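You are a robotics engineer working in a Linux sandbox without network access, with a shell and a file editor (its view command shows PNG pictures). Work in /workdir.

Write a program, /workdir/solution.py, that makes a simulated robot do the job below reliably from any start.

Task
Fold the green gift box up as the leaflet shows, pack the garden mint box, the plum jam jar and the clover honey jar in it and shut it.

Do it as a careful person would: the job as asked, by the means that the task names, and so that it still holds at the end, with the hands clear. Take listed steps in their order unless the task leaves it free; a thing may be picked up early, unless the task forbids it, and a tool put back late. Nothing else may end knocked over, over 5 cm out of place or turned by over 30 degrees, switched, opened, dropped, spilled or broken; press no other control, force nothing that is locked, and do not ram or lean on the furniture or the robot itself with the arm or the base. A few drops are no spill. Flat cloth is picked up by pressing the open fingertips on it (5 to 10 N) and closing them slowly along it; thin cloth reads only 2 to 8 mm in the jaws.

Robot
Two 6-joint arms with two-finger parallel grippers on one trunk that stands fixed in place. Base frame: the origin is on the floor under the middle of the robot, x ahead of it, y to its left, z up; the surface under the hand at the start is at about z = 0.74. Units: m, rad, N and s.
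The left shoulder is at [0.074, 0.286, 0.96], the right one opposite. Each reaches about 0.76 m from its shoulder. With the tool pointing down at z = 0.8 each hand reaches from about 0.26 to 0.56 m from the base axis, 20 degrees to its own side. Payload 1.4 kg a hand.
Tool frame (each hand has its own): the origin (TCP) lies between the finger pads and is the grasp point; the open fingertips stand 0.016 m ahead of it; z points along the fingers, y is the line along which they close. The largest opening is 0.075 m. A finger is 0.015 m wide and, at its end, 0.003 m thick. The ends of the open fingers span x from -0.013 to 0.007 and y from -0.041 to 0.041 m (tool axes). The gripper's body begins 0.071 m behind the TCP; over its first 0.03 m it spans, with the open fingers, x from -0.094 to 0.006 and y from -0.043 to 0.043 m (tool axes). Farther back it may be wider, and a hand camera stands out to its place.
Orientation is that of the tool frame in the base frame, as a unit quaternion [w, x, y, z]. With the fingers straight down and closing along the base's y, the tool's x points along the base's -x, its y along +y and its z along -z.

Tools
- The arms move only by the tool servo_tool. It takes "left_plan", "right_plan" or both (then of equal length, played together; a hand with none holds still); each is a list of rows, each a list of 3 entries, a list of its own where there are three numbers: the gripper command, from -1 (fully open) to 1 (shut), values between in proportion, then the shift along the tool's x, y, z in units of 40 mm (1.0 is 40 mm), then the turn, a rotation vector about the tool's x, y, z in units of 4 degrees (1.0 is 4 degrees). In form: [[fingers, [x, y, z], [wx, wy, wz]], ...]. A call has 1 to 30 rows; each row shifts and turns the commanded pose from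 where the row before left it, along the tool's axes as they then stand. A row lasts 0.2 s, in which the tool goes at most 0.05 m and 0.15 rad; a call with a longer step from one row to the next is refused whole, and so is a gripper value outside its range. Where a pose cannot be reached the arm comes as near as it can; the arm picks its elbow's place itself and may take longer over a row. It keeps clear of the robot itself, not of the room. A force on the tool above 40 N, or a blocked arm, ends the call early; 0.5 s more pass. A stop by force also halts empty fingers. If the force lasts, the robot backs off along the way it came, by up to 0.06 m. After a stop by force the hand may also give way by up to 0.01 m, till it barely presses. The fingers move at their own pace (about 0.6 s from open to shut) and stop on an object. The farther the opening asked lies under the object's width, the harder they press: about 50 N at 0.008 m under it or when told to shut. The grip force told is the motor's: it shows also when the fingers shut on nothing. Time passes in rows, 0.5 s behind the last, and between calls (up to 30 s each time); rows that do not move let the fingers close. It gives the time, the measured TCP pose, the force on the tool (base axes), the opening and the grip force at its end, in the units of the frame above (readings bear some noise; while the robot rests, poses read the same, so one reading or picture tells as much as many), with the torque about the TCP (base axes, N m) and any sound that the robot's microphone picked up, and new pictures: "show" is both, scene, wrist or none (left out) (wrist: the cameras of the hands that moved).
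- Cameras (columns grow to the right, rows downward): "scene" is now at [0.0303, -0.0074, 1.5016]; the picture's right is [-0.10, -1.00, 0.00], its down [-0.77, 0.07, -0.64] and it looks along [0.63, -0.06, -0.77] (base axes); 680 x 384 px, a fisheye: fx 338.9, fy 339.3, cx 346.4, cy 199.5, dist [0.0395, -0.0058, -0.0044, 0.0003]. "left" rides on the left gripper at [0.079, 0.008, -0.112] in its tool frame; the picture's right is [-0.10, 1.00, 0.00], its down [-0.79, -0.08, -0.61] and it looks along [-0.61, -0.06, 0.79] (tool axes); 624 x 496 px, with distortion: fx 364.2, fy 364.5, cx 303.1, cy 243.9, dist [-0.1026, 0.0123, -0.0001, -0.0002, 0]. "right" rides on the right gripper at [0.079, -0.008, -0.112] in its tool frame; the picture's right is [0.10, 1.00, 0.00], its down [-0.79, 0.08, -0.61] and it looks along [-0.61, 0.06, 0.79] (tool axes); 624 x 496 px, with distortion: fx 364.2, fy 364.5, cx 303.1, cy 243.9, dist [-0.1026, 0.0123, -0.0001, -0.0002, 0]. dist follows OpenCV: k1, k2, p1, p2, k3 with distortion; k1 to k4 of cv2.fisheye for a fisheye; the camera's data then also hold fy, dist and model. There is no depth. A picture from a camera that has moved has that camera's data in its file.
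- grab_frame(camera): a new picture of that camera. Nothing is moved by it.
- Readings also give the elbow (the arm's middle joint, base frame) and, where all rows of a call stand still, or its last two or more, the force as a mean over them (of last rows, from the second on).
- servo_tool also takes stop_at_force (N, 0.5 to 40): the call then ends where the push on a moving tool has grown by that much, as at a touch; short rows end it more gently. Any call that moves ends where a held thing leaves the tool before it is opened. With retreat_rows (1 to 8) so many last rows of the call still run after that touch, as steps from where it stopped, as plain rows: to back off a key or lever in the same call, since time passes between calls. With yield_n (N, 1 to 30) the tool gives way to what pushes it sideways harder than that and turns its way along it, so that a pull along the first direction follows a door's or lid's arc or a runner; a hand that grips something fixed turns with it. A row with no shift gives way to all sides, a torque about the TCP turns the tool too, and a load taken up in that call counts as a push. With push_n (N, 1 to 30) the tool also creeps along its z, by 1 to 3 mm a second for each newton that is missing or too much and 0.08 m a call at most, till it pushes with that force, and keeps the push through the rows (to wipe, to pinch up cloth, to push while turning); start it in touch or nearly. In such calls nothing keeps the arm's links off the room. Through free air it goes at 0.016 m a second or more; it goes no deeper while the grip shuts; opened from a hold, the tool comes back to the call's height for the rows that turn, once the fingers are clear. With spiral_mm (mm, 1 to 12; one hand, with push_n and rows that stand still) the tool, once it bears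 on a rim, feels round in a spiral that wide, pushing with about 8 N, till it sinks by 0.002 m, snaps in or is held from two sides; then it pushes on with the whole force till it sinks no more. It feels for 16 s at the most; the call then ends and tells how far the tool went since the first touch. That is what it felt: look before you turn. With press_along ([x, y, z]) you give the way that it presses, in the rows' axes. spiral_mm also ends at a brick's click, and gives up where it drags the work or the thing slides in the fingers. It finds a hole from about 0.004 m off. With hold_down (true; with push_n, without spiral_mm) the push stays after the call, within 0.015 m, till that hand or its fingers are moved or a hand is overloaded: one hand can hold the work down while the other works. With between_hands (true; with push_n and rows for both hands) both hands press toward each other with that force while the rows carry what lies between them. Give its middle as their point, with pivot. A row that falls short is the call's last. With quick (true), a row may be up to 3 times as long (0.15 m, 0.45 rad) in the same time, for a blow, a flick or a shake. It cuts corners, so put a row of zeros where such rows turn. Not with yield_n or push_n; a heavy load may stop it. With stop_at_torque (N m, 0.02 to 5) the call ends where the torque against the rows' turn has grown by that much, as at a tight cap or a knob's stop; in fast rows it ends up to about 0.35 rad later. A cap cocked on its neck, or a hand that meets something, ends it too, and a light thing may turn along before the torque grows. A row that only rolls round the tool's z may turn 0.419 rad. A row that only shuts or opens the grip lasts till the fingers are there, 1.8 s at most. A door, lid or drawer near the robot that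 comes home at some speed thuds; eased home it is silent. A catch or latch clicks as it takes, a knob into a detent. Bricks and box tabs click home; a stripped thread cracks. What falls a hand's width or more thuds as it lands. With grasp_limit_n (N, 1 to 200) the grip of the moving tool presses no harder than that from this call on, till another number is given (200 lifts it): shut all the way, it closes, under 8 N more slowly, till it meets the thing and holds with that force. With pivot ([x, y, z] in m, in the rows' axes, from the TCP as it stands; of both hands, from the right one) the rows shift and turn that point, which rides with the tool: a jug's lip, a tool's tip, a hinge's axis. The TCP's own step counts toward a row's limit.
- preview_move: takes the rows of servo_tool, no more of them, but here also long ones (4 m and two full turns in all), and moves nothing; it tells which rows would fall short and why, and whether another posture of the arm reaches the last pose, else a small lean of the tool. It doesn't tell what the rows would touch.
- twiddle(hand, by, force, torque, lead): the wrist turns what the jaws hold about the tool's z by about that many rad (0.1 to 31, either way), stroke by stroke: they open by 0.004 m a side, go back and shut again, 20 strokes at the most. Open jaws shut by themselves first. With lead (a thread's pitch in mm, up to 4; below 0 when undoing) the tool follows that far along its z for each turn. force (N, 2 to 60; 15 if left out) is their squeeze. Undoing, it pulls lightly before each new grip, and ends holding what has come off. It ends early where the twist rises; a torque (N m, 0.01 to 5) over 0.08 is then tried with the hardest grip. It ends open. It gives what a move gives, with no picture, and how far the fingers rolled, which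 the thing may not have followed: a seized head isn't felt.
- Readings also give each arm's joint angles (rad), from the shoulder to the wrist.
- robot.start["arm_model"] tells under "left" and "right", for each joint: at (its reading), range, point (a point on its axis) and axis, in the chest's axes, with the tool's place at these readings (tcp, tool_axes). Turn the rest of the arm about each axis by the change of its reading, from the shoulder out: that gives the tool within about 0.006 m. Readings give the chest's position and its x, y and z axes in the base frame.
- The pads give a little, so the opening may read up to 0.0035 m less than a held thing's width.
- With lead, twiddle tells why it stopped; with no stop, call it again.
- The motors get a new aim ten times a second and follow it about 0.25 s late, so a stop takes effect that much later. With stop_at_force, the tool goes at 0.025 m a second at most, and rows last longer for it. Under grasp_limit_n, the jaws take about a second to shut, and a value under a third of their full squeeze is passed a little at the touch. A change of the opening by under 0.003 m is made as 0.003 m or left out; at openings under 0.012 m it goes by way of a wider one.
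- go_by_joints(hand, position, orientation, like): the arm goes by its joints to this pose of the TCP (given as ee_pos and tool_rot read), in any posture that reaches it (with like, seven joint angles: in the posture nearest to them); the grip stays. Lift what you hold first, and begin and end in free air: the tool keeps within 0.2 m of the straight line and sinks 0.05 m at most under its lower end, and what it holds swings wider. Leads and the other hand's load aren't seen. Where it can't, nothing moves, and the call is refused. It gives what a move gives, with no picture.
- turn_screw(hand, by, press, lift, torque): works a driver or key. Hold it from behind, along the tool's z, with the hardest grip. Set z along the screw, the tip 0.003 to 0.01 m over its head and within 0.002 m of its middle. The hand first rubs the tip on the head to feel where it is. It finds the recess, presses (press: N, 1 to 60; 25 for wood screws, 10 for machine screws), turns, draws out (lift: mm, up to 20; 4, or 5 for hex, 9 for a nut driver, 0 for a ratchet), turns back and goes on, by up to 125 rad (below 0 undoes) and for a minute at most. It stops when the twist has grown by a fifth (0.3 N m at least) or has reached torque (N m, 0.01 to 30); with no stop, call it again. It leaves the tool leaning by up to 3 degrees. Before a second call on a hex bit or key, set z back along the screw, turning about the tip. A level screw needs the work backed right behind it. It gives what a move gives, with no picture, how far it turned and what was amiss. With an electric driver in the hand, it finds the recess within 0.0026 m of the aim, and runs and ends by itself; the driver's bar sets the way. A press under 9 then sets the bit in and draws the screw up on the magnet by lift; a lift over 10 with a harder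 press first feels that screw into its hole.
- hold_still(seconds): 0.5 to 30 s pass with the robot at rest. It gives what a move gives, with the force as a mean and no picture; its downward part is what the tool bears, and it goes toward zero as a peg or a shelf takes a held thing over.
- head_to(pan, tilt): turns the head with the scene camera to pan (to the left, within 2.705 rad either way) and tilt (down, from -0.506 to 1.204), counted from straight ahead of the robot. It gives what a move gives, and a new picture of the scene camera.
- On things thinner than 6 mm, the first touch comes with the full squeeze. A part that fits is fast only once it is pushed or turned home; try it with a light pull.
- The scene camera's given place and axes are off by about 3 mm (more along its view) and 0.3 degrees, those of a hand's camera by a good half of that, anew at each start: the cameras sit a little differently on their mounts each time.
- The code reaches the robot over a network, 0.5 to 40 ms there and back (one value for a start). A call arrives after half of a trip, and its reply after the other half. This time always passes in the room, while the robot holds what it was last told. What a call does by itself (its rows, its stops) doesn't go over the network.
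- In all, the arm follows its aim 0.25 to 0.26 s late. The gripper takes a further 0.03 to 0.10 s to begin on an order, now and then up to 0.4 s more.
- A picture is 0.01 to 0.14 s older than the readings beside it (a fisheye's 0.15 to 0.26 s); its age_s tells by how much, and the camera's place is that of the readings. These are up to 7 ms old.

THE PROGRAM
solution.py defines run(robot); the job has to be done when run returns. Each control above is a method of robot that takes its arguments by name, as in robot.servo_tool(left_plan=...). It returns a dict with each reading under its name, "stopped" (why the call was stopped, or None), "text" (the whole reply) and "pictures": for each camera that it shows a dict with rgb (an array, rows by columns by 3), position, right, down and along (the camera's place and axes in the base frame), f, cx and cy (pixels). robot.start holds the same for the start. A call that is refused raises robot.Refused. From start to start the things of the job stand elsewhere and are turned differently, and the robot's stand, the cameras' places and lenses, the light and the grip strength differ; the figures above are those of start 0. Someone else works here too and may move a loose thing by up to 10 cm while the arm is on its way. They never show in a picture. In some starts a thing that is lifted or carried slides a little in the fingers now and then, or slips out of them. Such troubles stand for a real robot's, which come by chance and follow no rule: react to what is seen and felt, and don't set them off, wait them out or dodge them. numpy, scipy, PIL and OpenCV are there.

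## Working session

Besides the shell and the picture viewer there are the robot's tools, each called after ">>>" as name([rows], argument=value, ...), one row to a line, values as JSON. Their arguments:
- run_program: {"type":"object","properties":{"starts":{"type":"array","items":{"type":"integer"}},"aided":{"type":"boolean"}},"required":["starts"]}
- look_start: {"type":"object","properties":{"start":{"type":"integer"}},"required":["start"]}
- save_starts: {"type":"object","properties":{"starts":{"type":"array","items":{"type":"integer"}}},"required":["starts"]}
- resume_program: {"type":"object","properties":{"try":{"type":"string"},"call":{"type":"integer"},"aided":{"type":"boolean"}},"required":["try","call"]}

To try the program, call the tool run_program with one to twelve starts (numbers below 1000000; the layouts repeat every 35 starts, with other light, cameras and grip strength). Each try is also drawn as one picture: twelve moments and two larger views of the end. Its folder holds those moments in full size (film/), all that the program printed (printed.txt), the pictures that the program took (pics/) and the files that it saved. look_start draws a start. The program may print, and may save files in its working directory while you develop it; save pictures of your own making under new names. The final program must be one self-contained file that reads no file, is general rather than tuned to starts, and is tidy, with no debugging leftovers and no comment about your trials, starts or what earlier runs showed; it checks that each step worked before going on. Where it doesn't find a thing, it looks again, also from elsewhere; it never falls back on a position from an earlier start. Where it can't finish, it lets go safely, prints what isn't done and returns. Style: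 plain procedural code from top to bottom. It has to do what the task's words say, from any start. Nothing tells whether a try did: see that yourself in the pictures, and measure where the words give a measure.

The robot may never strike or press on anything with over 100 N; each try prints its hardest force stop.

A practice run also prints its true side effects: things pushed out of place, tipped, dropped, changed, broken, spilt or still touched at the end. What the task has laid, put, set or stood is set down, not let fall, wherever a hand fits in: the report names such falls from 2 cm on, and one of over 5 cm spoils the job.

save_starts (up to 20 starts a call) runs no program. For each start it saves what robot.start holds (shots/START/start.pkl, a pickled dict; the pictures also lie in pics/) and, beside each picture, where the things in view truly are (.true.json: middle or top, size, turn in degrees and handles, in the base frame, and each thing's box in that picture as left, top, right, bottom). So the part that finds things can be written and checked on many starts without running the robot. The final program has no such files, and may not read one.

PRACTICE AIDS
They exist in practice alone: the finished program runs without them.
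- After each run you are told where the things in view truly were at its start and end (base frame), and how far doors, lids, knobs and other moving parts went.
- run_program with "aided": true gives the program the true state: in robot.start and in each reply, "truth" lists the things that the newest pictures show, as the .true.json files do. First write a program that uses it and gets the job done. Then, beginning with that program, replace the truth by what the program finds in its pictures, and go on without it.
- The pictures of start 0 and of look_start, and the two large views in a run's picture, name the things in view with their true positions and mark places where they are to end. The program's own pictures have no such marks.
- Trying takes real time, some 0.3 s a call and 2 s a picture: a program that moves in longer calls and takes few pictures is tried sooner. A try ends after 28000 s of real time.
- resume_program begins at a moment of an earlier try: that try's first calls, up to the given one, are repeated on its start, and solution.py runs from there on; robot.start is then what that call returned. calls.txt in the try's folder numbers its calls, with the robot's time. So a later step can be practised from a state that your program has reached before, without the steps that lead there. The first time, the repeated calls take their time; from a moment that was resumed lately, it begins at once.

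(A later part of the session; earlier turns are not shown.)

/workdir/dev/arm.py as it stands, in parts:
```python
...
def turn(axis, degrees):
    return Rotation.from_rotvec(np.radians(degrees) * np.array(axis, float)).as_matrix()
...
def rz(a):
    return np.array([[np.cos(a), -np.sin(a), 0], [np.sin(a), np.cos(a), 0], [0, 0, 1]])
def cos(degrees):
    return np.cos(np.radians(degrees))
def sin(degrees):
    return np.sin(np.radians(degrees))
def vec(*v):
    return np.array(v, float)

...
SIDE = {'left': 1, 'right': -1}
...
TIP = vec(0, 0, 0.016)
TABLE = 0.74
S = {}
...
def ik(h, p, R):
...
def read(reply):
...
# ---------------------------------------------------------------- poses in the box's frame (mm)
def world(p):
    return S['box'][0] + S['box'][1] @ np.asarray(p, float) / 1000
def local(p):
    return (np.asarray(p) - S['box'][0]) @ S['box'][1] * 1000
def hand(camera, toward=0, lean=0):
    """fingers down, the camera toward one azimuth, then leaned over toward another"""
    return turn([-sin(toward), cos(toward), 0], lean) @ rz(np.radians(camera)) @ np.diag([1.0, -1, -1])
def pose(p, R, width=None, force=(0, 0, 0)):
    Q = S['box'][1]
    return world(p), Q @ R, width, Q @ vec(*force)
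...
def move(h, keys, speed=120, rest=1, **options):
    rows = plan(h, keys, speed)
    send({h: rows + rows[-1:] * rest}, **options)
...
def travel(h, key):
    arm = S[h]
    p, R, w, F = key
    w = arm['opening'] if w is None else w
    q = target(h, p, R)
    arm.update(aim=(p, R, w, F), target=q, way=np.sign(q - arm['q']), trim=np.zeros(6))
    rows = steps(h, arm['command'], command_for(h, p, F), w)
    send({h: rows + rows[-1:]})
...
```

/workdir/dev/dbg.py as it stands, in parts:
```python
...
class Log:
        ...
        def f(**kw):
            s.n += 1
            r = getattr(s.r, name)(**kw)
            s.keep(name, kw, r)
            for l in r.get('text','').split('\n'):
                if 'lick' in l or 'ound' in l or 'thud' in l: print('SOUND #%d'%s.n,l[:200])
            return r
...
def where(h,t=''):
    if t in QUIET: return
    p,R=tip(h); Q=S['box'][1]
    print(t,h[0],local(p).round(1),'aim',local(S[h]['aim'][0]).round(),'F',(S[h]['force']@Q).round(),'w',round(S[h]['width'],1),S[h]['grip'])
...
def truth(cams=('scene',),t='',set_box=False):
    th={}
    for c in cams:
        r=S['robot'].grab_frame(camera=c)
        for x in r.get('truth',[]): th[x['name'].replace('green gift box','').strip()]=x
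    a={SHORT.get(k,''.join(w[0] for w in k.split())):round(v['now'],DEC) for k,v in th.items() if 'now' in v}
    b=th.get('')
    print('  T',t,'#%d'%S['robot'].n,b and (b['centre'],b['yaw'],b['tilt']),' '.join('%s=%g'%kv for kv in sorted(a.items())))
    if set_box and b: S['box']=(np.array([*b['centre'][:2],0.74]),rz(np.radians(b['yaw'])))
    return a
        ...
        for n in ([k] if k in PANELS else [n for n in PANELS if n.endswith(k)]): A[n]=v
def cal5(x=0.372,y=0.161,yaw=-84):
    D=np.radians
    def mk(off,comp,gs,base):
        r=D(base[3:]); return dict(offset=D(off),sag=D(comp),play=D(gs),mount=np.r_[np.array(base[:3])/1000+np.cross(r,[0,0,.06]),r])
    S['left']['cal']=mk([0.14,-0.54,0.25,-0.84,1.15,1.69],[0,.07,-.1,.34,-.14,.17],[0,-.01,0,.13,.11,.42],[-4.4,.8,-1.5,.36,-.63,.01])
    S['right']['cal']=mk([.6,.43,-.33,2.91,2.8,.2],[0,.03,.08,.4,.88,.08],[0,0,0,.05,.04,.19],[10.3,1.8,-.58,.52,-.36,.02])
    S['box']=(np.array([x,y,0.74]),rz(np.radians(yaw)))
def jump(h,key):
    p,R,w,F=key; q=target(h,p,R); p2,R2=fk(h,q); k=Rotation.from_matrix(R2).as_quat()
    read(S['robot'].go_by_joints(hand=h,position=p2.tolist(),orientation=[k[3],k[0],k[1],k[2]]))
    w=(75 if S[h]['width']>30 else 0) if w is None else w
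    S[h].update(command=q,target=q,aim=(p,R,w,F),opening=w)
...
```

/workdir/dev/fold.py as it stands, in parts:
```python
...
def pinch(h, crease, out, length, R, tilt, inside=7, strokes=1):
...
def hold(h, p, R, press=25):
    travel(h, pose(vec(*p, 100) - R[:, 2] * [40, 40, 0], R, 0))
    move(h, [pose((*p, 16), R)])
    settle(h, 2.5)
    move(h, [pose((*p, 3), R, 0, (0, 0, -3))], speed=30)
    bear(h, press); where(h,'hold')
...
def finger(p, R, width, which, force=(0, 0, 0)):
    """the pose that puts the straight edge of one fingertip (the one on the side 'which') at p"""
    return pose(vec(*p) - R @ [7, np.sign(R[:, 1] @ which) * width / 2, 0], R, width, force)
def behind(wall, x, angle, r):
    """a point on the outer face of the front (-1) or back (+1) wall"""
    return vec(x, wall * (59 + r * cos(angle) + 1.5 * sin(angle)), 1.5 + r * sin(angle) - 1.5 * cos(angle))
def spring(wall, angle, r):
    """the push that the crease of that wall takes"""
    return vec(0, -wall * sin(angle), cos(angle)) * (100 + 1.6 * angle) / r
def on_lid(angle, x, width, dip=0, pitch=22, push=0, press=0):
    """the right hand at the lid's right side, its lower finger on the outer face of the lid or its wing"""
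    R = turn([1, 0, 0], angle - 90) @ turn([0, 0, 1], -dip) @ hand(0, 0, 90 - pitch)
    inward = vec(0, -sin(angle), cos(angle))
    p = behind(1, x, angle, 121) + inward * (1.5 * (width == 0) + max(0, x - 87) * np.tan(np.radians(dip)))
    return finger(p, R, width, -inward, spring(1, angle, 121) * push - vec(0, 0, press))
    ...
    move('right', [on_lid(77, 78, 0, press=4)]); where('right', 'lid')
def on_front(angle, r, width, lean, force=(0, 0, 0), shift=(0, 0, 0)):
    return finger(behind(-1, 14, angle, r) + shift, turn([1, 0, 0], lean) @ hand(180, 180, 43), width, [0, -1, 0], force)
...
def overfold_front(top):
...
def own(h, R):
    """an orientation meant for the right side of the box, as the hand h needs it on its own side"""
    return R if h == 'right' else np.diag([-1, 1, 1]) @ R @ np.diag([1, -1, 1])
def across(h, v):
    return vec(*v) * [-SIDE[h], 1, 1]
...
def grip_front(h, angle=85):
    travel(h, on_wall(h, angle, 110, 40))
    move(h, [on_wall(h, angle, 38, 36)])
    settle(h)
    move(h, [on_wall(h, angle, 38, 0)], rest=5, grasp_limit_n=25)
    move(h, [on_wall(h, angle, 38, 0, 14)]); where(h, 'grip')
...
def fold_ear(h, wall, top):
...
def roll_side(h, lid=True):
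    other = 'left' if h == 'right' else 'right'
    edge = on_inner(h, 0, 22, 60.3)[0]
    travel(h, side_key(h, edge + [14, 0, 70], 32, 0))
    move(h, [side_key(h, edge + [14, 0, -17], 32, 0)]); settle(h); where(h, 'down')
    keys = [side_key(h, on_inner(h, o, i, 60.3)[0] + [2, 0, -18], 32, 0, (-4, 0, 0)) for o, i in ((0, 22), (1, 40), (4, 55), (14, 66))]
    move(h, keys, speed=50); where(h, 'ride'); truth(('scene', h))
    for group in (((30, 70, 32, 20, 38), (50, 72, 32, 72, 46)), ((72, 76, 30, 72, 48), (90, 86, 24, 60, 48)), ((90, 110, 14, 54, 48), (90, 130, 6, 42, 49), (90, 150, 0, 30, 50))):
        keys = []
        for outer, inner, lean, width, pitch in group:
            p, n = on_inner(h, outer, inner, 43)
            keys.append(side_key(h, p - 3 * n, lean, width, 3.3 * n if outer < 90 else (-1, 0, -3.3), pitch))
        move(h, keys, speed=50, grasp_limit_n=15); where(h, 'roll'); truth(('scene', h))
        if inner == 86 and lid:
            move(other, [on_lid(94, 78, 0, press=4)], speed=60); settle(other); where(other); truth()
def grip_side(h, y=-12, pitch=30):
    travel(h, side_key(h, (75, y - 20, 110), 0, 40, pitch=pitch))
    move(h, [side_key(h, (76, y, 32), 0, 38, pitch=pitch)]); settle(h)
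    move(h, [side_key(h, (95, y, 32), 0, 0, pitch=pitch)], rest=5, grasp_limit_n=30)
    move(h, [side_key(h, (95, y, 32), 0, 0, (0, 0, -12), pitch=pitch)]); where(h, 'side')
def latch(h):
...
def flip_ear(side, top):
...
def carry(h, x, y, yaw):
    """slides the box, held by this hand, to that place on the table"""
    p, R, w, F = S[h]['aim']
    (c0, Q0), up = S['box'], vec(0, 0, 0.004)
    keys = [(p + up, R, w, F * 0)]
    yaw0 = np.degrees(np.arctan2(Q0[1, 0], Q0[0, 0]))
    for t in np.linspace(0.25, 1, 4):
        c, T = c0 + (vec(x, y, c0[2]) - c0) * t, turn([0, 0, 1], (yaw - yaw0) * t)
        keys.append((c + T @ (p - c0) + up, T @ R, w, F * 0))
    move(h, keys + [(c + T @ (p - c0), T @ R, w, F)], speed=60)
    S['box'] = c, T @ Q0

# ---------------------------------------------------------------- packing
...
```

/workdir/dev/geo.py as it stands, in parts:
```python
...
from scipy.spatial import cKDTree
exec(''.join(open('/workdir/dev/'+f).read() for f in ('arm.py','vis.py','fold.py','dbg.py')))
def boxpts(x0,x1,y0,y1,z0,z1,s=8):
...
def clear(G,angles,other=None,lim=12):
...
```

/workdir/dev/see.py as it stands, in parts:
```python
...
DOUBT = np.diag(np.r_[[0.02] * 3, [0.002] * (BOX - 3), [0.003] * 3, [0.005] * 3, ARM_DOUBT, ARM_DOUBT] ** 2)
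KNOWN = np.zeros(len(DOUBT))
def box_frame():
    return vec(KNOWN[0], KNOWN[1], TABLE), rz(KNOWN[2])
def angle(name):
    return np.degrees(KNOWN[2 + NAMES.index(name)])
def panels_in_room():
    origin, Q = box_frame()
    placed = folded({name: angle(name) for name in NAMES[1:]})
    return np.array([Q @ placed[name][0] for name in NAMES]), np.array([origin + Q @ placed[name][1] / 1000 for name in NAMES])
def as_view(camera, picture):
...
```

```bash
cd /workdir/dev
python3 - <<'E'
import re
s=open('arm.py').read()
s=s.replace("""def world(p):
    return S['box'][0] + S['box'][1] @ np.asarray(p, float) / 1000
def local(p):
    return (np.asarray(p) - S['box'][0]) @ S['box'][1] * 1000""","""def box_frame():
    return vec(KNOWN[0], KNOWN[1], TABLE), rz(KNOWN[2])
def world(p):
    origin, Q = box_frame()
    return origin + np.asarray(p, float) @ Q.T / 1000
def local(p):
    origin, Q = box_frame()
    return (np.asarray(p) - origin) @ Q * 1000""").replace("S['box'][1]","box_frame()[1]")
open('arm.py','w').write(s)
s=open('see.py').read()
s=s.replace("""def box_frame():
    return vec(KNOWN[0], KNOWN[1], TABLE), rz(KNOWN[2])
""","")
open('see.py','w').write(s)
s=open('fold.py').read()
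s=s.replace("S['box'][1]","box_frame()[1]").replace("S['box'], vec(0, 0, 0.004)","box_frame(), vec(0, 0, 0.004)").replace("    S['box'] = c, T @ Q0\n","    KNOWN[:3] = x, y, np.radians(yaw)\n")
a=s.index("def on_lid("); b=s.index("def on_front(")
s=s[:a]+'''def lid_key(h, p, R, width, which, force):
    return finger(across(h, p), own(h, R), width, across(h, which), across(h, force))
def on_lid(h, angle, x, width, dip=0, pitch=22, push=0, press=0):
    """a hand at the lid's side, its lower finger on the outer face of the lid or its wing"""
    R = turn([1, 0, 0], angle - 90) @ turn([0, 0, 1], -dip) @ hand(0, 0, 90 - pitch)
    inward = vec(0, -sin(angle), cos(angle))
    p = behind(1, x, angle, 121) + inward * (1.5 * (width == 0) + max(0, x - 87) * np.tan(np.radians(dip)))
    return lid_key(h, p, R, width, -inward, spring(1, angle, 121) * push - vec(0, 0, press))
def raise_lid(h):
    R = turn([1, 0, 0], -90) @ turn([0, 0, 1], -28) @ hand(0, 0, 110)
    def low(x, z, width=40, press=0):
        return lid_key(h, (x, 180, z), R, width, [0, 0, -1], (0, 0, -press))
    travel(h, low(170, 70))
    move(h, [low(165, 9)])
    settle(h, 2.5); where(h,'hover')
    move(h, [low(160, 3, press=3), low(125, 3, press=2)], speed=40, rest=0); where(h)
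    move(h, [low(104, 8)], speed=40); settle(h, 3); where(h)
    move(h, [low(104, 10, 8), on_lid(h, 1, 104, 0, 28, -20)], speed=60, rest=4, grasp_limit_n=30); where(h, 'wing'); truth()
    move(h, [on_lid(h, a, 104, 0, dip, -20, push) for a, dip, push in ((4, 28, 2), (14, 26, 2), (24, 25, 1))], speed=70)
    settle(h, 3); where(h); truth(('scene',h))
    move(h, [on_lid(h, 24, 104, 30, 24, -18, 1)], rest=2)
    move(h, [on_lid(h, 25, 68, 30, 21, -10, 1)], speed=60); where(h)
    move(h, [on_lid(h, 37, 70, 30, 17, 2, 1), on_lid(h, 50, 72, 30, 10, 11, 1), on_lid(h, 65, 76, 24, 3, 19, 1), on_lid(h, 77, 78, 16, push=1)], speed=70); settle(h, 3)
    move(h, [on_lid(h, 77, 78, 0, push=1)], rest=5, grasp_limit_n=30)
    move(h, [on_lid(h, 77, 78, 0, press=4)]); where(h, 'lid')
'''+s[b:]
s=s.replace("[on_lid(94, 78, 0, press=4)]","[on_lid(other, 94, 78, 0, press=4)]")
open('fold.py','w').write(s)
s=open('dbg.py').read()
s=s.replace("S['box'][1]","box_frame()[1]").replace("S['box']=(np.array([*b['centre'][:2],0.74]),rz(np.radians(b['yaw'])))","KNOWN[:3]=[*b['centre'][:2],np.radians(b['yaw'])]")
a=s.index("def cal5("); b=s.index("def jump(")
s=s[:a]+"def cal5(x=0.372,y=0.161,yaw=-84):\n    KNOWN[:3]=x,y,np.radians(yaw)\n"+s[b:]
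open('dbg.py','w').write(s)
s=open('geo.py').read()
s=s.replace("('arm.py','vis.py','fold.py','dbg.py')","('arm.py','vis.py','see.py','fold.py','dbg.py')").replace("S['box'][1]","box_frame()[1]")
open('geo.py','w').write(s)
E
cat > feas.py <<'E'
from geo import *
import geo,sys
G=vars(geo); KEYS=[]
def rec(h,k):
    p,R,w,F=k; KEYS.append((h,local(p),box_frame()[1].T@R,w)); S[h]['aim']=k
G.update(move=lambda h,keys,*a,**k:[rec(h,x) for x in keys],travel=rec,move_both=lambda l,r,*a,**k:([rec('left',x) for x in l],[rec('right',x) for x in r]),
  settle=lambda *a,**k:0,where=lambda *a,**k:0,truth=lambda *a,**k:{},wait=lambda *a:0,bear=lambda *a:20,mark=lambda n:0,tip=lambda h:S[h]['aim'][:2])
S['last']='click'
for h in SIDE: S[h].update(width=58,aim=pose((0,0,200),hand(0)))
PTS=np.array([(95,18,-150),(95,-18,-150),(95,0,-116),(70,0,-116),(-94,43,-76),(-94,-43,-76),(7,60,-76),(7,-60,-76),(-14,0,-200),(-74,0,-200),(-44,30,-200),(-44,-30,-200)])/1000
def keys(f):
    KEYS.clear(); cal5(); f(); return list(KEYS)
def worst(K):
    m=9;b=9
    for h,p,R,w in K:
        if p[2]>75 and not HIGH: continue
        pw,Rw,_,_=pose(p,R); m=min(m,ik(h,pw-Rw@TIP,Rw)[1]); W=pw+PTS@Rw.T
        b=min(b,(W[:,0]+np.clip(abs(W[:,1])-.25,0,.1)*.6).min()-0.2,pw[0]-0.25)
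    return m,b
def table(name,f,xs=(.33,.36,.39,.42,.45,.48),ys=(.14,.18,.22,.26,.30),yaws=(-120,-105,-90,-75,-60),high=False):
    global HIGH; HIGH=high; K=keys(f); K=K[::max(1,len(K)//25)]
    print(name)
    for y in ys:
        s=''
        for yaw in yaws:
            for x in xs:
                cal5(x,y,yaw); m,b=worst(K); s+='.' if m<0 else 'b' if b<0 else '%d'%min(9,m*20+.99)
            s+=' '
        print('  %.2f'%y,s)
def side_by(names):
    import io,contextlib
    cols=[]
    for n,f,*a in names:
        b=io.StringIO()
        with contextlib.redirect_stdout(b): table(n,f,high=bool(a))
        cols.append([l.ljust(43) for l in b.getvalue().split('\n')[:-1]])
    for i in range(0,len(cols),3):
        for r in zip(*cols[i:i+3]): print(''.join(r))
if __name__=='__main__':
  print('blocks: yaw -120..-60; chars: x .33...48')
  side_by([('R inner',lambda:pinch('left',(168.2,0),0,60.3,hand(-90,-90,6),55,5)),('front',lambda:pinch('left',(-35,-59),-90,62.6,hand(180),48,5)),('L inner',lambda:pinch('left',(-168.2,0),180,60.3,hand(-90),55,5)),
   ('L wing',lambda:pinch('left',(-87.1,190),180,53.4,hand(-90,-90,22),50,5)),('R back ear',lambda:(pinch('left',(94.9,86),0,54.5,hand(-90,-90,10),58,5),flip_ear(1,148))),('L back ear',lambda:(pinch('left',(-94.9,86),180,54.5,hand(-90,-90,10),58,5),flip_ear(-1,148))),
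   ('R hold',lambda:hold('right',(82,16),hand(0,-20,39),28)),('overfold',lambda:(S['right'].update(aim=pose((0,0,200),hand(0))),overfold_front(156))),('R ear',lambda:(grip_front('left',88),fold_ear('right',-1,142))),('L ear',lambda:(grip_front('right',88),fold_ear('left',-1,142))),
   ('R hold2',lambda:hold('right',(-15,32),hand(0,-30,30),14)),('L lid',lambda:(raise_lid('left'),rec('left',on_lid('left',94,78,0))),1),('R roll',lambda:(roll_side('right',False),latch('right')),1),('L roll',lambda:(grip_side('right'),roll_side('left',False),latch('left')),1)])
E
python3 feas.py
```

```text
blocks: yaw -120..-60; chars: x .33...48
R inner                                    front                                      L inner                                    
  0.14 bbb999 bb996. 986... 73.... 4.....    0.14 b..... b1.... b2.... bb1... bb42..    0.14 9996.. 999983 999975 98642. bb42..  
  0.18 bbb999 bb9997 9997.. 985... 74....    0.18 b2.... b2.... b2.... bb2... bb42..    0.18 9985.. 999972 999999 999753 b7642.  
  0.22 bbb999 bb9999 99997. 9985.. 973...    0.22 b31... b3.... b31... bb2... b641..    0.22 9985.. 99996. 999998 999985 b98641  
  0.26 bbb999 bb9999 999997 99982. 997...    0.26 ...... b31... b31... b42... b531..    0.26 9973.. 99985. 999997 999998 b99853  
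  0.30 bbb998 bb9999 999999 99997. 9995..    0.30 ...... b32... b31... b41... b53...    0.30 986... 99961. 999985 999999 b99975  
L wing                                     R back ear                                 L back ear                                 
  0.14 991... 999... 996... 993... 751...    0.14 b9994. 8995.. 477... 2..... ......    0.14 9998.. 99995. 7641.. 31.... b.....  
  0.18 995... 9991.. 9993.. 999... 985...    0.18 b9995. 99995. 5795.. 242... ......    0.18 9999.. 99998. 99971. 652... 21....  
  0.22 997... 9992.. 9999.. 9995.. 9991..    0.22 b9994. 999992 68992. 2475.. .2....    0.22 6899.. 99998. 99999. 8863.. 441...  
  0.26 997... 9991.. 9999.. 9999.. 9995..    0.26 b9961. 999992 89998. 3589.. .25...    0.26 4578.. 89996. 999995 99974. 6641..  
  0.30 996... 999... 9997.. 9999.. 9998..    0.30 b863.. 99998. 999991 57993. 1466..    0.30 1466.. 57993. 999991 99998. 8863..  
R hold                                     overfold                                   R ear                                      
  0.14 b99999 999999 999999 999999 99999.    0.14 b11... b99998 b79999 b68999 bb9999    0.14 ...... bbb666 b99999 b89999 b7996.  
  0.18 b99999 999999 999999 999999 99993.    0.18 ...... b66555 b69999 b57999 bb7999    0.18 ...... bbb333 b99999 b89999 b689..  
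  0.22 b99999 999999 999999 999993 9994..    0.22 ...... b11222 b79999 b47999 b46899    0.22 ...... ...111 b77788 799993 b68...  
  0.26 b99999 999999 999997 99992. 992...    0.26 ...... ...... b66777 b57999 b36899    0.26 ...... ...... b34455 89992. b7....  
  0.30 b99993 999992 99993. 998... 7.....    0.30 ...... ...... .12344 468999 b46899    0.30 ...... ...... ..112. 567... b.....  
L ear                                      R hold2                                    L lid                                      
  0.14 ...... .12233 b89999 bb6899 ...b57    0.14 99995. 99996. 99996. 99994. 9999..    0.14 ...... ...... ...... 555555 456677  
  0.18 ...... .....1 b35677 bb8999 ..bb6.    0.18 996... 9981.. 9991.. 998... 994...    0.18 ...... ...... ...... 24321. 555666  
  0.22 ...... ...... ..1345 bb8994 bbb5..    0.22 2..... 6..... 71.... 7..... 5.....    0.22 ...... ...... ...... ...... 555555  
  0.26 ...... ...... ....1. .b461. bbb...    0.26 ...... ...... ...... ...... ......    0.26 ...... ...... ...... ...... .24555  
  0.30 ...... ...... ...... ..1... b.....    0.30 ...... ...... ...... ...... ......    0.30 ...... ...... ...... ...... ......  
R roll                                     L roll                                     
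  0.14 bbbbb9 bbb999 b99999 999999 99994.    0.14 bbb2.. bbb999 bb8999 .b4699 ...b47  
  0.18 bbbbb. bbb999 b99999 999999 99991.    0.18 bbb... bbb996 bb7999 .b4799 ...257  
  0.22 ...... bbb971 b99999 999999 9998..    0.22 ...... bbb4.. bb796. bb589. ..b43.  
  0.26 ...... bb.... b9994. 999993 9992..    0.26 ...... b..... bb3... b352.. .bb...  
  0.30 ...... ...... b3.... 9982.. 996...    0.30 ...... ...... ...... b..... ......  
```

```bash
cd /workdir; ls dev; wc -l dev/*.py | tail -70; cat dev/arm.py
```

```text
arm.py
arm0.py
ba.py
base.py
blank0.py
blank1.py
cal.pkl
cal2.pkl
cam.py
chk.py
dbg.py
e12.py
e13.py
e14.py
e15.py
e16.py
e17.py
e18.py
e19.py
e20.py
e21.py
e22.py
e23.py
e24.py
e25.py
e26.py
e27.py
e28.py
e29.py
e30.py
e31.py
e32.py
e33.py
e34.py
e35.py
e36.py
e37.py
e38.py
e39.py
e40.py
e41.py
feas.py
fold.py
g1.py
g10.py
g11.py
g12.py
g13.py
g2.py
g3.py
g4.py
g5.py
g6.py
g7.py
g8.py
g9.py
geo.py
kin.py
lay.py
lg.py
lg2.py
log.pkl
marks.pkl
mk
motion.py
old
ortho.png
out.txt
pr
pvx.pkl
see.py
sh.py
st.py
t.jpg
t.png
t2.png
tabs.py
tv.py
v1.py
v2.py
v3.py
v4.py
vis.py
vis0.py
    71 dev/ba.py
   114 dev/base.py
    82 dev/blank0.py
    22 dev/blank1.py
    23 dev/cam.py
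    58 dev/chk.py
    64 dev/dbg.py
    24 dev/e12.py
    18 dev/e13.py
    19 dev/e14.py
    18 dev/e15.py
    15 dev/e16.py
     6 dev/e17.py
    19 dev/e18.py
    13 dev/e19.py
    16 dev/e20.py
    32 dev/e21.py
    14 dev/e22.py
    17 dev/e23.py
    17 dev/e24.py
    20 dev/e25.py
    11 dev/e26.py
    17 dev/e27.py
    13 dev/e28.py
     9 dev/e29.py
    37 dev/e30.py
    32 dev/e31.py
    17 dev/e32.py
    36 dev/e33.py
    14 dev/e34.py
    19 dev/e35.py
    33 dev/e36.py
    23 dev/e37.py
    13 dev/e38.py
     5 dev/e39.py
    22 dev/e40.py
     2 dev/e41.py
    44 dev/feas.py
   287 dev/fold.py
    30 dev/g1.py
    19 dev/g10.py
     5 dev/g11.py
    11 dev/g12.py
    12 dev/g13.py
    18 dev/g2.py
    15 dev/g3.py
    17 dev/g4.py
    15 dev/g5.py
     8 dev/g6.py
    27 dev/g7.py
     6 dev/g8.py
    15 dev/g9.py
    73 dev/geo.py
    25 dev/kin.py
    26 dev/lay.py
     7 dev/lg.py
     9 dev/lg2.py
   133 dev/motion.py
   194 dev/see.py
    20 dev/sh.py
    14 dev/st.py
    18 dev/tabs.py
    13 dev/tv.py
    12 dev/v1.py
    39 dev/v2.py
    35 dev/v3.py
    36 dev/v4.py
    31 dev/vis.py
    31 dev/vis0.py
  2705 total
import re
import numpy as np
import cv2
from scipy.spatial.transform import Rotation

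# ---------------------------------------------------------------- geometry

def turn(axis, degrees):
    return Rotation.from_rotvec(np.radians(degrees) * np.array(axis, float)).as_matrix()
def from_vector(v):
    return cv2.Rodrigues(np.asarray(v, float))[0]
def to_vector(R):
    return Rotation.from_matrix(R).as_rotvec()
def rx(a):
    return np.array([[1, 0, 0], [0, np.cos(a), -np.sin(a)], [0, np.sin(a), np.cos(a)]])
def ry(a):
    return np.array([[np.cos(a), 0, np.sin(a)], [0, 1, 0], [-np.sin(a), 0, np.cos(a)]])
def rz(a):
    return np.array([[np.cos(a), -np.sin(a), 0], [np.sin(a), np.cos(a), 0], [0, 0, 1]])
def cos(degrees):
    return np.cos(np.radians(degrees))
def sin(degrees):
    return np.sin(np.radians(degrees))
def vec(*v):
    return np.array(v, float)

# ---------------------------------------------------------------- arms
SIDE = {'left': 1, 'right': -1}
Q_LOW = vec(-2.58, -1.535, 0.035, -1.535, -1.535, -2.059)
Q_HIGH = vec(2.58, 2.059, 3.054, 1.535, 1.535, 2.059)
STIFFNESS = vec(80, 80, 80, 20, 10, 10)
FLANGE = vec(0.044, 0, 0.1663)
TIP = vec(0, 0, 0.016)
TABLE = 0.74
S = {}

def shoulder(h):
    return vec(0.06, 0.3 * SIDE[h], 0.96)
def frames(h, q):
    R = rz(q[0])
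    points, axes = [shoulder(h)], [R[:, 2]]
    p = points[0] + R @ [0.02, 0, 0]
    for j, link in ((1, [0, 0, 0.264]), (2, [-0.06, 0, 0.245]), (3, [0, 0, 0.074])):
        points.append(p); axes.append(R[:, 1])
        R = R @ ry(q[j]); p = p + R @ link
    points += [p, p]
    axes.append(R[:, 0]); R = R @ rx(q[4]); axes.append(R[:, 2])
    return np.array(points), np.array(axes), R @ rz(q[5])
def fk(h, q):
    points, _, R = frames(h, q)
    return points[5] + R @ FLANGE, R
def ik(h, p, R):
    w = p - R @ FLANGE - shoulder(h)
    q1 = np.arctan2(w[1], w[0])
    M = rz(-q1) @ R
    phi = np.arctan2(M[0, 2], M[2, 2]) % (2 * np.pi)
    r, z = np.hypot(w[0], w[1]) - 0.02 - 0.074 * np.sin(phi), w[2] - 0.074 * np.cos(phi)
    a, b = 0.264, np.hypot(0.06, 0.245)
    c = (r * r + z * z - a * a - b * b) / (2 * a * b)
    e = np.arccos(np.clip(c, -1, 1))
    q2 = np.arctan2(r, z) - np.arctan2(b * np.sin(e), a + b * np.cos(e))
    q3 = e + np.arctan2(0.06, 0.245)
    q = vec(q1, q2, q3, phi - q2 - q3, np.arcsin(np.clip(-M[1, 2], -1, 1)), np.arctan2(M[1, 0], M[1, 1]))
    return q, min(np.min(q - Q_LOW), np.min(Q_HIGH - q), (1 - c) * 3)
def gravity(h, q):
    P, A, R = frames(h, q)
    centres = np.array([(P[1] + P[2]) / 2, (P[2] + P[3]) / 2, (P[3] + P[5]) / 2, P[5], P[5] + R @ [0.005, 0, 0.09]])
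    weights = vec(1.47, 0.98, 0.47, 0.4, 0.55) * 9.81
    torque = np.zeros(6)
    for j in range(1, 6):
        d = weights[j - 1:] @ (centres[j - 1:] - P[j])
        torque[j] = d[0] * A[j, 1] - d[1] * A[j, 0]
    return torque
def joint_error(h, q):
    offset, sag, play = KNOWN[SLOT[h]][12:].reshape(3, 6)
    g = gravity(h, q)
    return offset + sag * g + play * np.tanh(g / 0.1)
def true_pose(h, q):
    shift, twist = KNOWN[SLOT[h]][6:12].reshape(2, 3)
    p, R = fk(h, q + joint_error(h, q))
    Q = from_vector(twist)
    return Q @ (p - shoulder(h)) + shoulder(h) + shift, Q @ R
def reading_for(h, p, R):
    shift, twist = KNOWN[SLOT[h]][6:12].reshape(2, 3)
    Q = from_vector(twist)
    q, margin = ik(h, Q.T @ (p - shoulder(h) - shift) + shoulder(h), Q.T @ R)
    q = q - joint_error(h, q)
    return q, min(margin + 0.03, np.min(q - Q_LOW), np.min(Q_HIGH - q))
def friction(h, q):
    g = gravity(h, q)[1]
    return vec(0.55, 0.6 + 0.18 * abs(g), 1.39, 0.43, 0.19, 0.16) / STIFFNESS, vec(0, -0.04 * g, -0.19, 0, 0, 0) / STIFFNESS
def read(reply):
    for h in SIDE:
        a, s = reply[h + '_joint angles'], -SIDE[h]
        S[h]['q'] = vec(s * a[0], a[1], a[3], a[4], s * (a[5] - np.pi / 2), s * a[6])
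        S[h]['force'] = vec(*reply.get(h + '_mean force', reply[h + '_wrist_force']))
        S[h]['width'] = reply[h + '_width'] * 1000
        S[h]['grip'] = reply[h + '_gripper_force']
    S['reply'], S['last'] = reply, reply['text']
    return reply

# ---------------------------------------------------------------- poses in the box's frame (mm)
def box_frame():
    return vec(KNOWN[0], KNOWN[1], TABLE), rz(KNOWN[2])
def world(p):
    origin, Q = box_frame()
    return origin + np.asarray(p, float) @ Q.T / 1000
def local(p):
    origin, Q = box_frame()
    return (np.asarray(p) - origin) @ Q * 1000
def hand(camera, toward=0, lean=0):
    """fingers down, the camera toward one azimuth, then leaned over toward another"""
    return turn([-sin(toward), cos(toward), 0], lean) @ rz(np.radians(camera)) @ np.diag([1.0, -1, -1])
def pose(p, R, width=None, force=(0, 0, 0)):
    Q = box_frame()[1]
    return world(p), Q @ R, width, Q @ vec(*force)
def tip(h):
    p, R = true_pose(h, S[h]['q'])
    return p + R @ TIP, R
def target(h, p, R):
    q, margin = reading_for(h, p - R @ TIP, R)
    if margin < 0:
        print('UNREACHABLE', h, local(p).round(), q.round(2))
    return q

def send(plans, **options):
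    """plays the rows (joint command and opening) of one hand or both"""
    n = max(len(rows) for rows in plans.values())
    plans = {h: rows + rows[-1:] * (n - len(rows)) for h, rows in plans.items()}
    last = {h: (S[h]['command'], S[h]['opening']) for h in SIDE}
    call = {}
    for h, rows in plans.items():
        p, R = fk(h, S[h]['command'])
        call[h + '_plan'] = []
        for q, width in rows[:30]:
            p2, R2 = fk(h, q)
            call[h + '_plan'].append([float(np.clip(1 - width / 37.5, -1, 1)), (R.T @ (p2 - p) / 0.04).tolist(), (to_vector(R.T @ R2) / np.radians(4)).tolist()])
            p, R = p2, R2
            S[h]['command'], S[h]['opening'] = q, width
    reply = read(S['robot'].servo_tool(**call, **options))
    if reply['stopped'] or 'out of reach' in reply['text']:
        for h in SIDE:
            S[h]['command'] = S[h]['q']
        if 'left the tool' not in str(reply['stopped']):
            raise RuntimeError(str(reply['stopped']) + ' '.join(l for l in reply['text'].split('\n') if 'reach' in l))
        print('LEFT THE TOOL', reply['stopped'][:30])
        done = min(n - 1, int(re.search(r'row (\d+)', reply['stopped']).group(1)))
        rest = {h: plans[h][done:] if h in plans else [last[h]] for h in SIDE}
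        send({h: steps(h, S[h]['q'], *rest[h][0]) + rest[h][1:] for h in SIDE})
    elif n > 30:
        send({h: rows[30:] for h, rows in plans.items()}, **options)
def steps(h, q0, q1, width):
    """rows that take the command from q0 to q1, none longer than a row may be"""
    n = 1
    while True:
        qs = [q0 + (q1 - q0) * i / n for i in range(n + 1)]
        ps = [fk(h, q) for q in qs]
        over = max(max(np.linalg.norm(a[0] - b[0]) / 0.047, np.linalg.norm(to_vector(a[1].T @ b[1])) / 0.143) for a, b in zip(ps, ps[1:]))
        if over <= 1:
            return [(q, width) for q in qs[1:]]
        n = int(np.ceil(n * over))
def command_for(h, point, force):
    """the joint command that holds the present target against friction and gives this push"""
    arm = S[h]
    P, A, R = frames(h, arm['target'])
    point = point + R @ arm.get('contact', np.zeros(3))
    dead, bias = friction(h, arm['target'])
    lead = arm['way'] * dead + bias + arm['trim']
    return np.clip(arm['target'] + lead + np.cross(A, point - P) @ force / STIFFNESS, Q_LOW, Q_HIGH)
def plan(h, keys, speed):
    arm = S[h]
    p0, R0, w0, F0 = arm['aim']
    command, at, rows = arm['command'], arm['q'].copy(), []
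    for p, R, w, F in keys:
        w = w0 if w is None else w
        v = to_vector(R0.T @ R)
        n = int(np.ceil(max(1, np.linalg.norm(p - p0) * 5000 / speed, np.linalg.norm(v) / min(0.11, speed / 800), np.linalg.norm(F - F0) / 5)))
        for t in np.arange(1, n + 1) / n:
            point, force = p0 + (p - p0) * t, F0 + (F - F0) * t
            q = target(h, point, R0 @ from_vector(v * t))
            if force.any():
                arm['way'], at = np.tanh((q - arm['target']) / 0.004), q
                arm['trim'] = arm['trim'] * 0.8
            else:
                moves = np.abs(q - at) > 0.002
                way = np.where(moves, np.sign(q - at), arm['way'])
                arm['trim'] = np.where(way == arm['way'], arm['trim'] * 0.9, 0)
                arm['way'], at = way, np.where(moves, q, at)
            arm['target'] = q
            new = command_for(h, point, force)
            rows += steps(h, command, new, w if w == 0 else w0 + (w - w0) * t)
            command = new
        p0, R0, w0, F0 = p, R, w, F
    arm['aim'] = p0, R0, w0, F0
    return rows
def move(h, keys, speed=120, rest=1, **options):
    rows = plan(h, keys, speed)
    send({h: rows + rows[-1:] * rest}, **options)
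def move_both(left, right, speed=120, rest=1, **options):
    plans = {'left': plan('left', left, speed), 'right': plan('right', right, speed)}
    n = max(len(rows) for rows in plans.values()) + rest
    send({h: rows + rows[-1:] * (n - len(rows)) for h, rows in plans.items()}, **options)
def travel(h, key):
    arm = S[h]
    p, R, w, F = key
    w = arm['opening'] if w is None else w
    q = target(h, p, R)
    arm.update(aim=(p, R, w, F), target=q, way=np.sign(q - arm['q']), trim=np.zeros(6))
    rows = steps(h, arm['command'], command_for(h, p, F), w)
    send({h: rows + rows[-1:]})
def settle(h, within=1.5, tries=3):
    arm = S[h]
    for _ in range(tries):
        if np.linalg.norm(tip(h)[0] - arm['aim'][0]) * 1000 < within:
            return
        error = arm['target'] - arm['q']
        way = np.where(np.abs(error) > 0.0015, np.sign(error), arm['way'])
        arm['trim'] = np.clip(np.where(way * arm['way'] > 0, arm['trim'] + error, 0), -0.06, 0.06)
        arm['way'] = way
        rows = steps(h, arm['command'], command_for(h, arm['aim'][0], arm['aim'][3]), arm['opening'])
        send({h: rows + rows[-1:]})
def bear(h, newtons):
    """a hand that is in touch presses down till its reading shows that force; gives the push that it took"""
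    p, R, w, F = S[h]['aim']
    for _ in range(4):
        missing = newtons - S[h]['force'][2]
        if abs(missing) < 2.5:
            break
        F = F - [0, 0, np.clip(missing, -12, 14)]
        move(h, [(p, R, w, F)], rest=2)
    return -F[2]
def wait(seconds):
    read(S['robot'].hold_still(seconds=seconds))
def begin(robot):
    S.update(robot=robot, left={}, right={})
    read(robot.start)
    for h in SIDE:
        picture, (w, *xyz) = robot.start['pictures'][h], robot.start[h + '_tool_rot']
        R = Rotation.from_quat([*xyz, w]).as_matrix()
        S[h]['eye'] = R.T @ (picture['position'] - vec(*robot.start[h + '_ee_pos'])), R.T @ np.c_[picture['right'], picture['down'], picture['along']]
        S[h].update(command=S[h]['q'], target=S[h]['q'], opening=75, way=np.zeros(6), trim=np.zeros(6), aim=(*tip(h), 75, np.zeros(3)))
```

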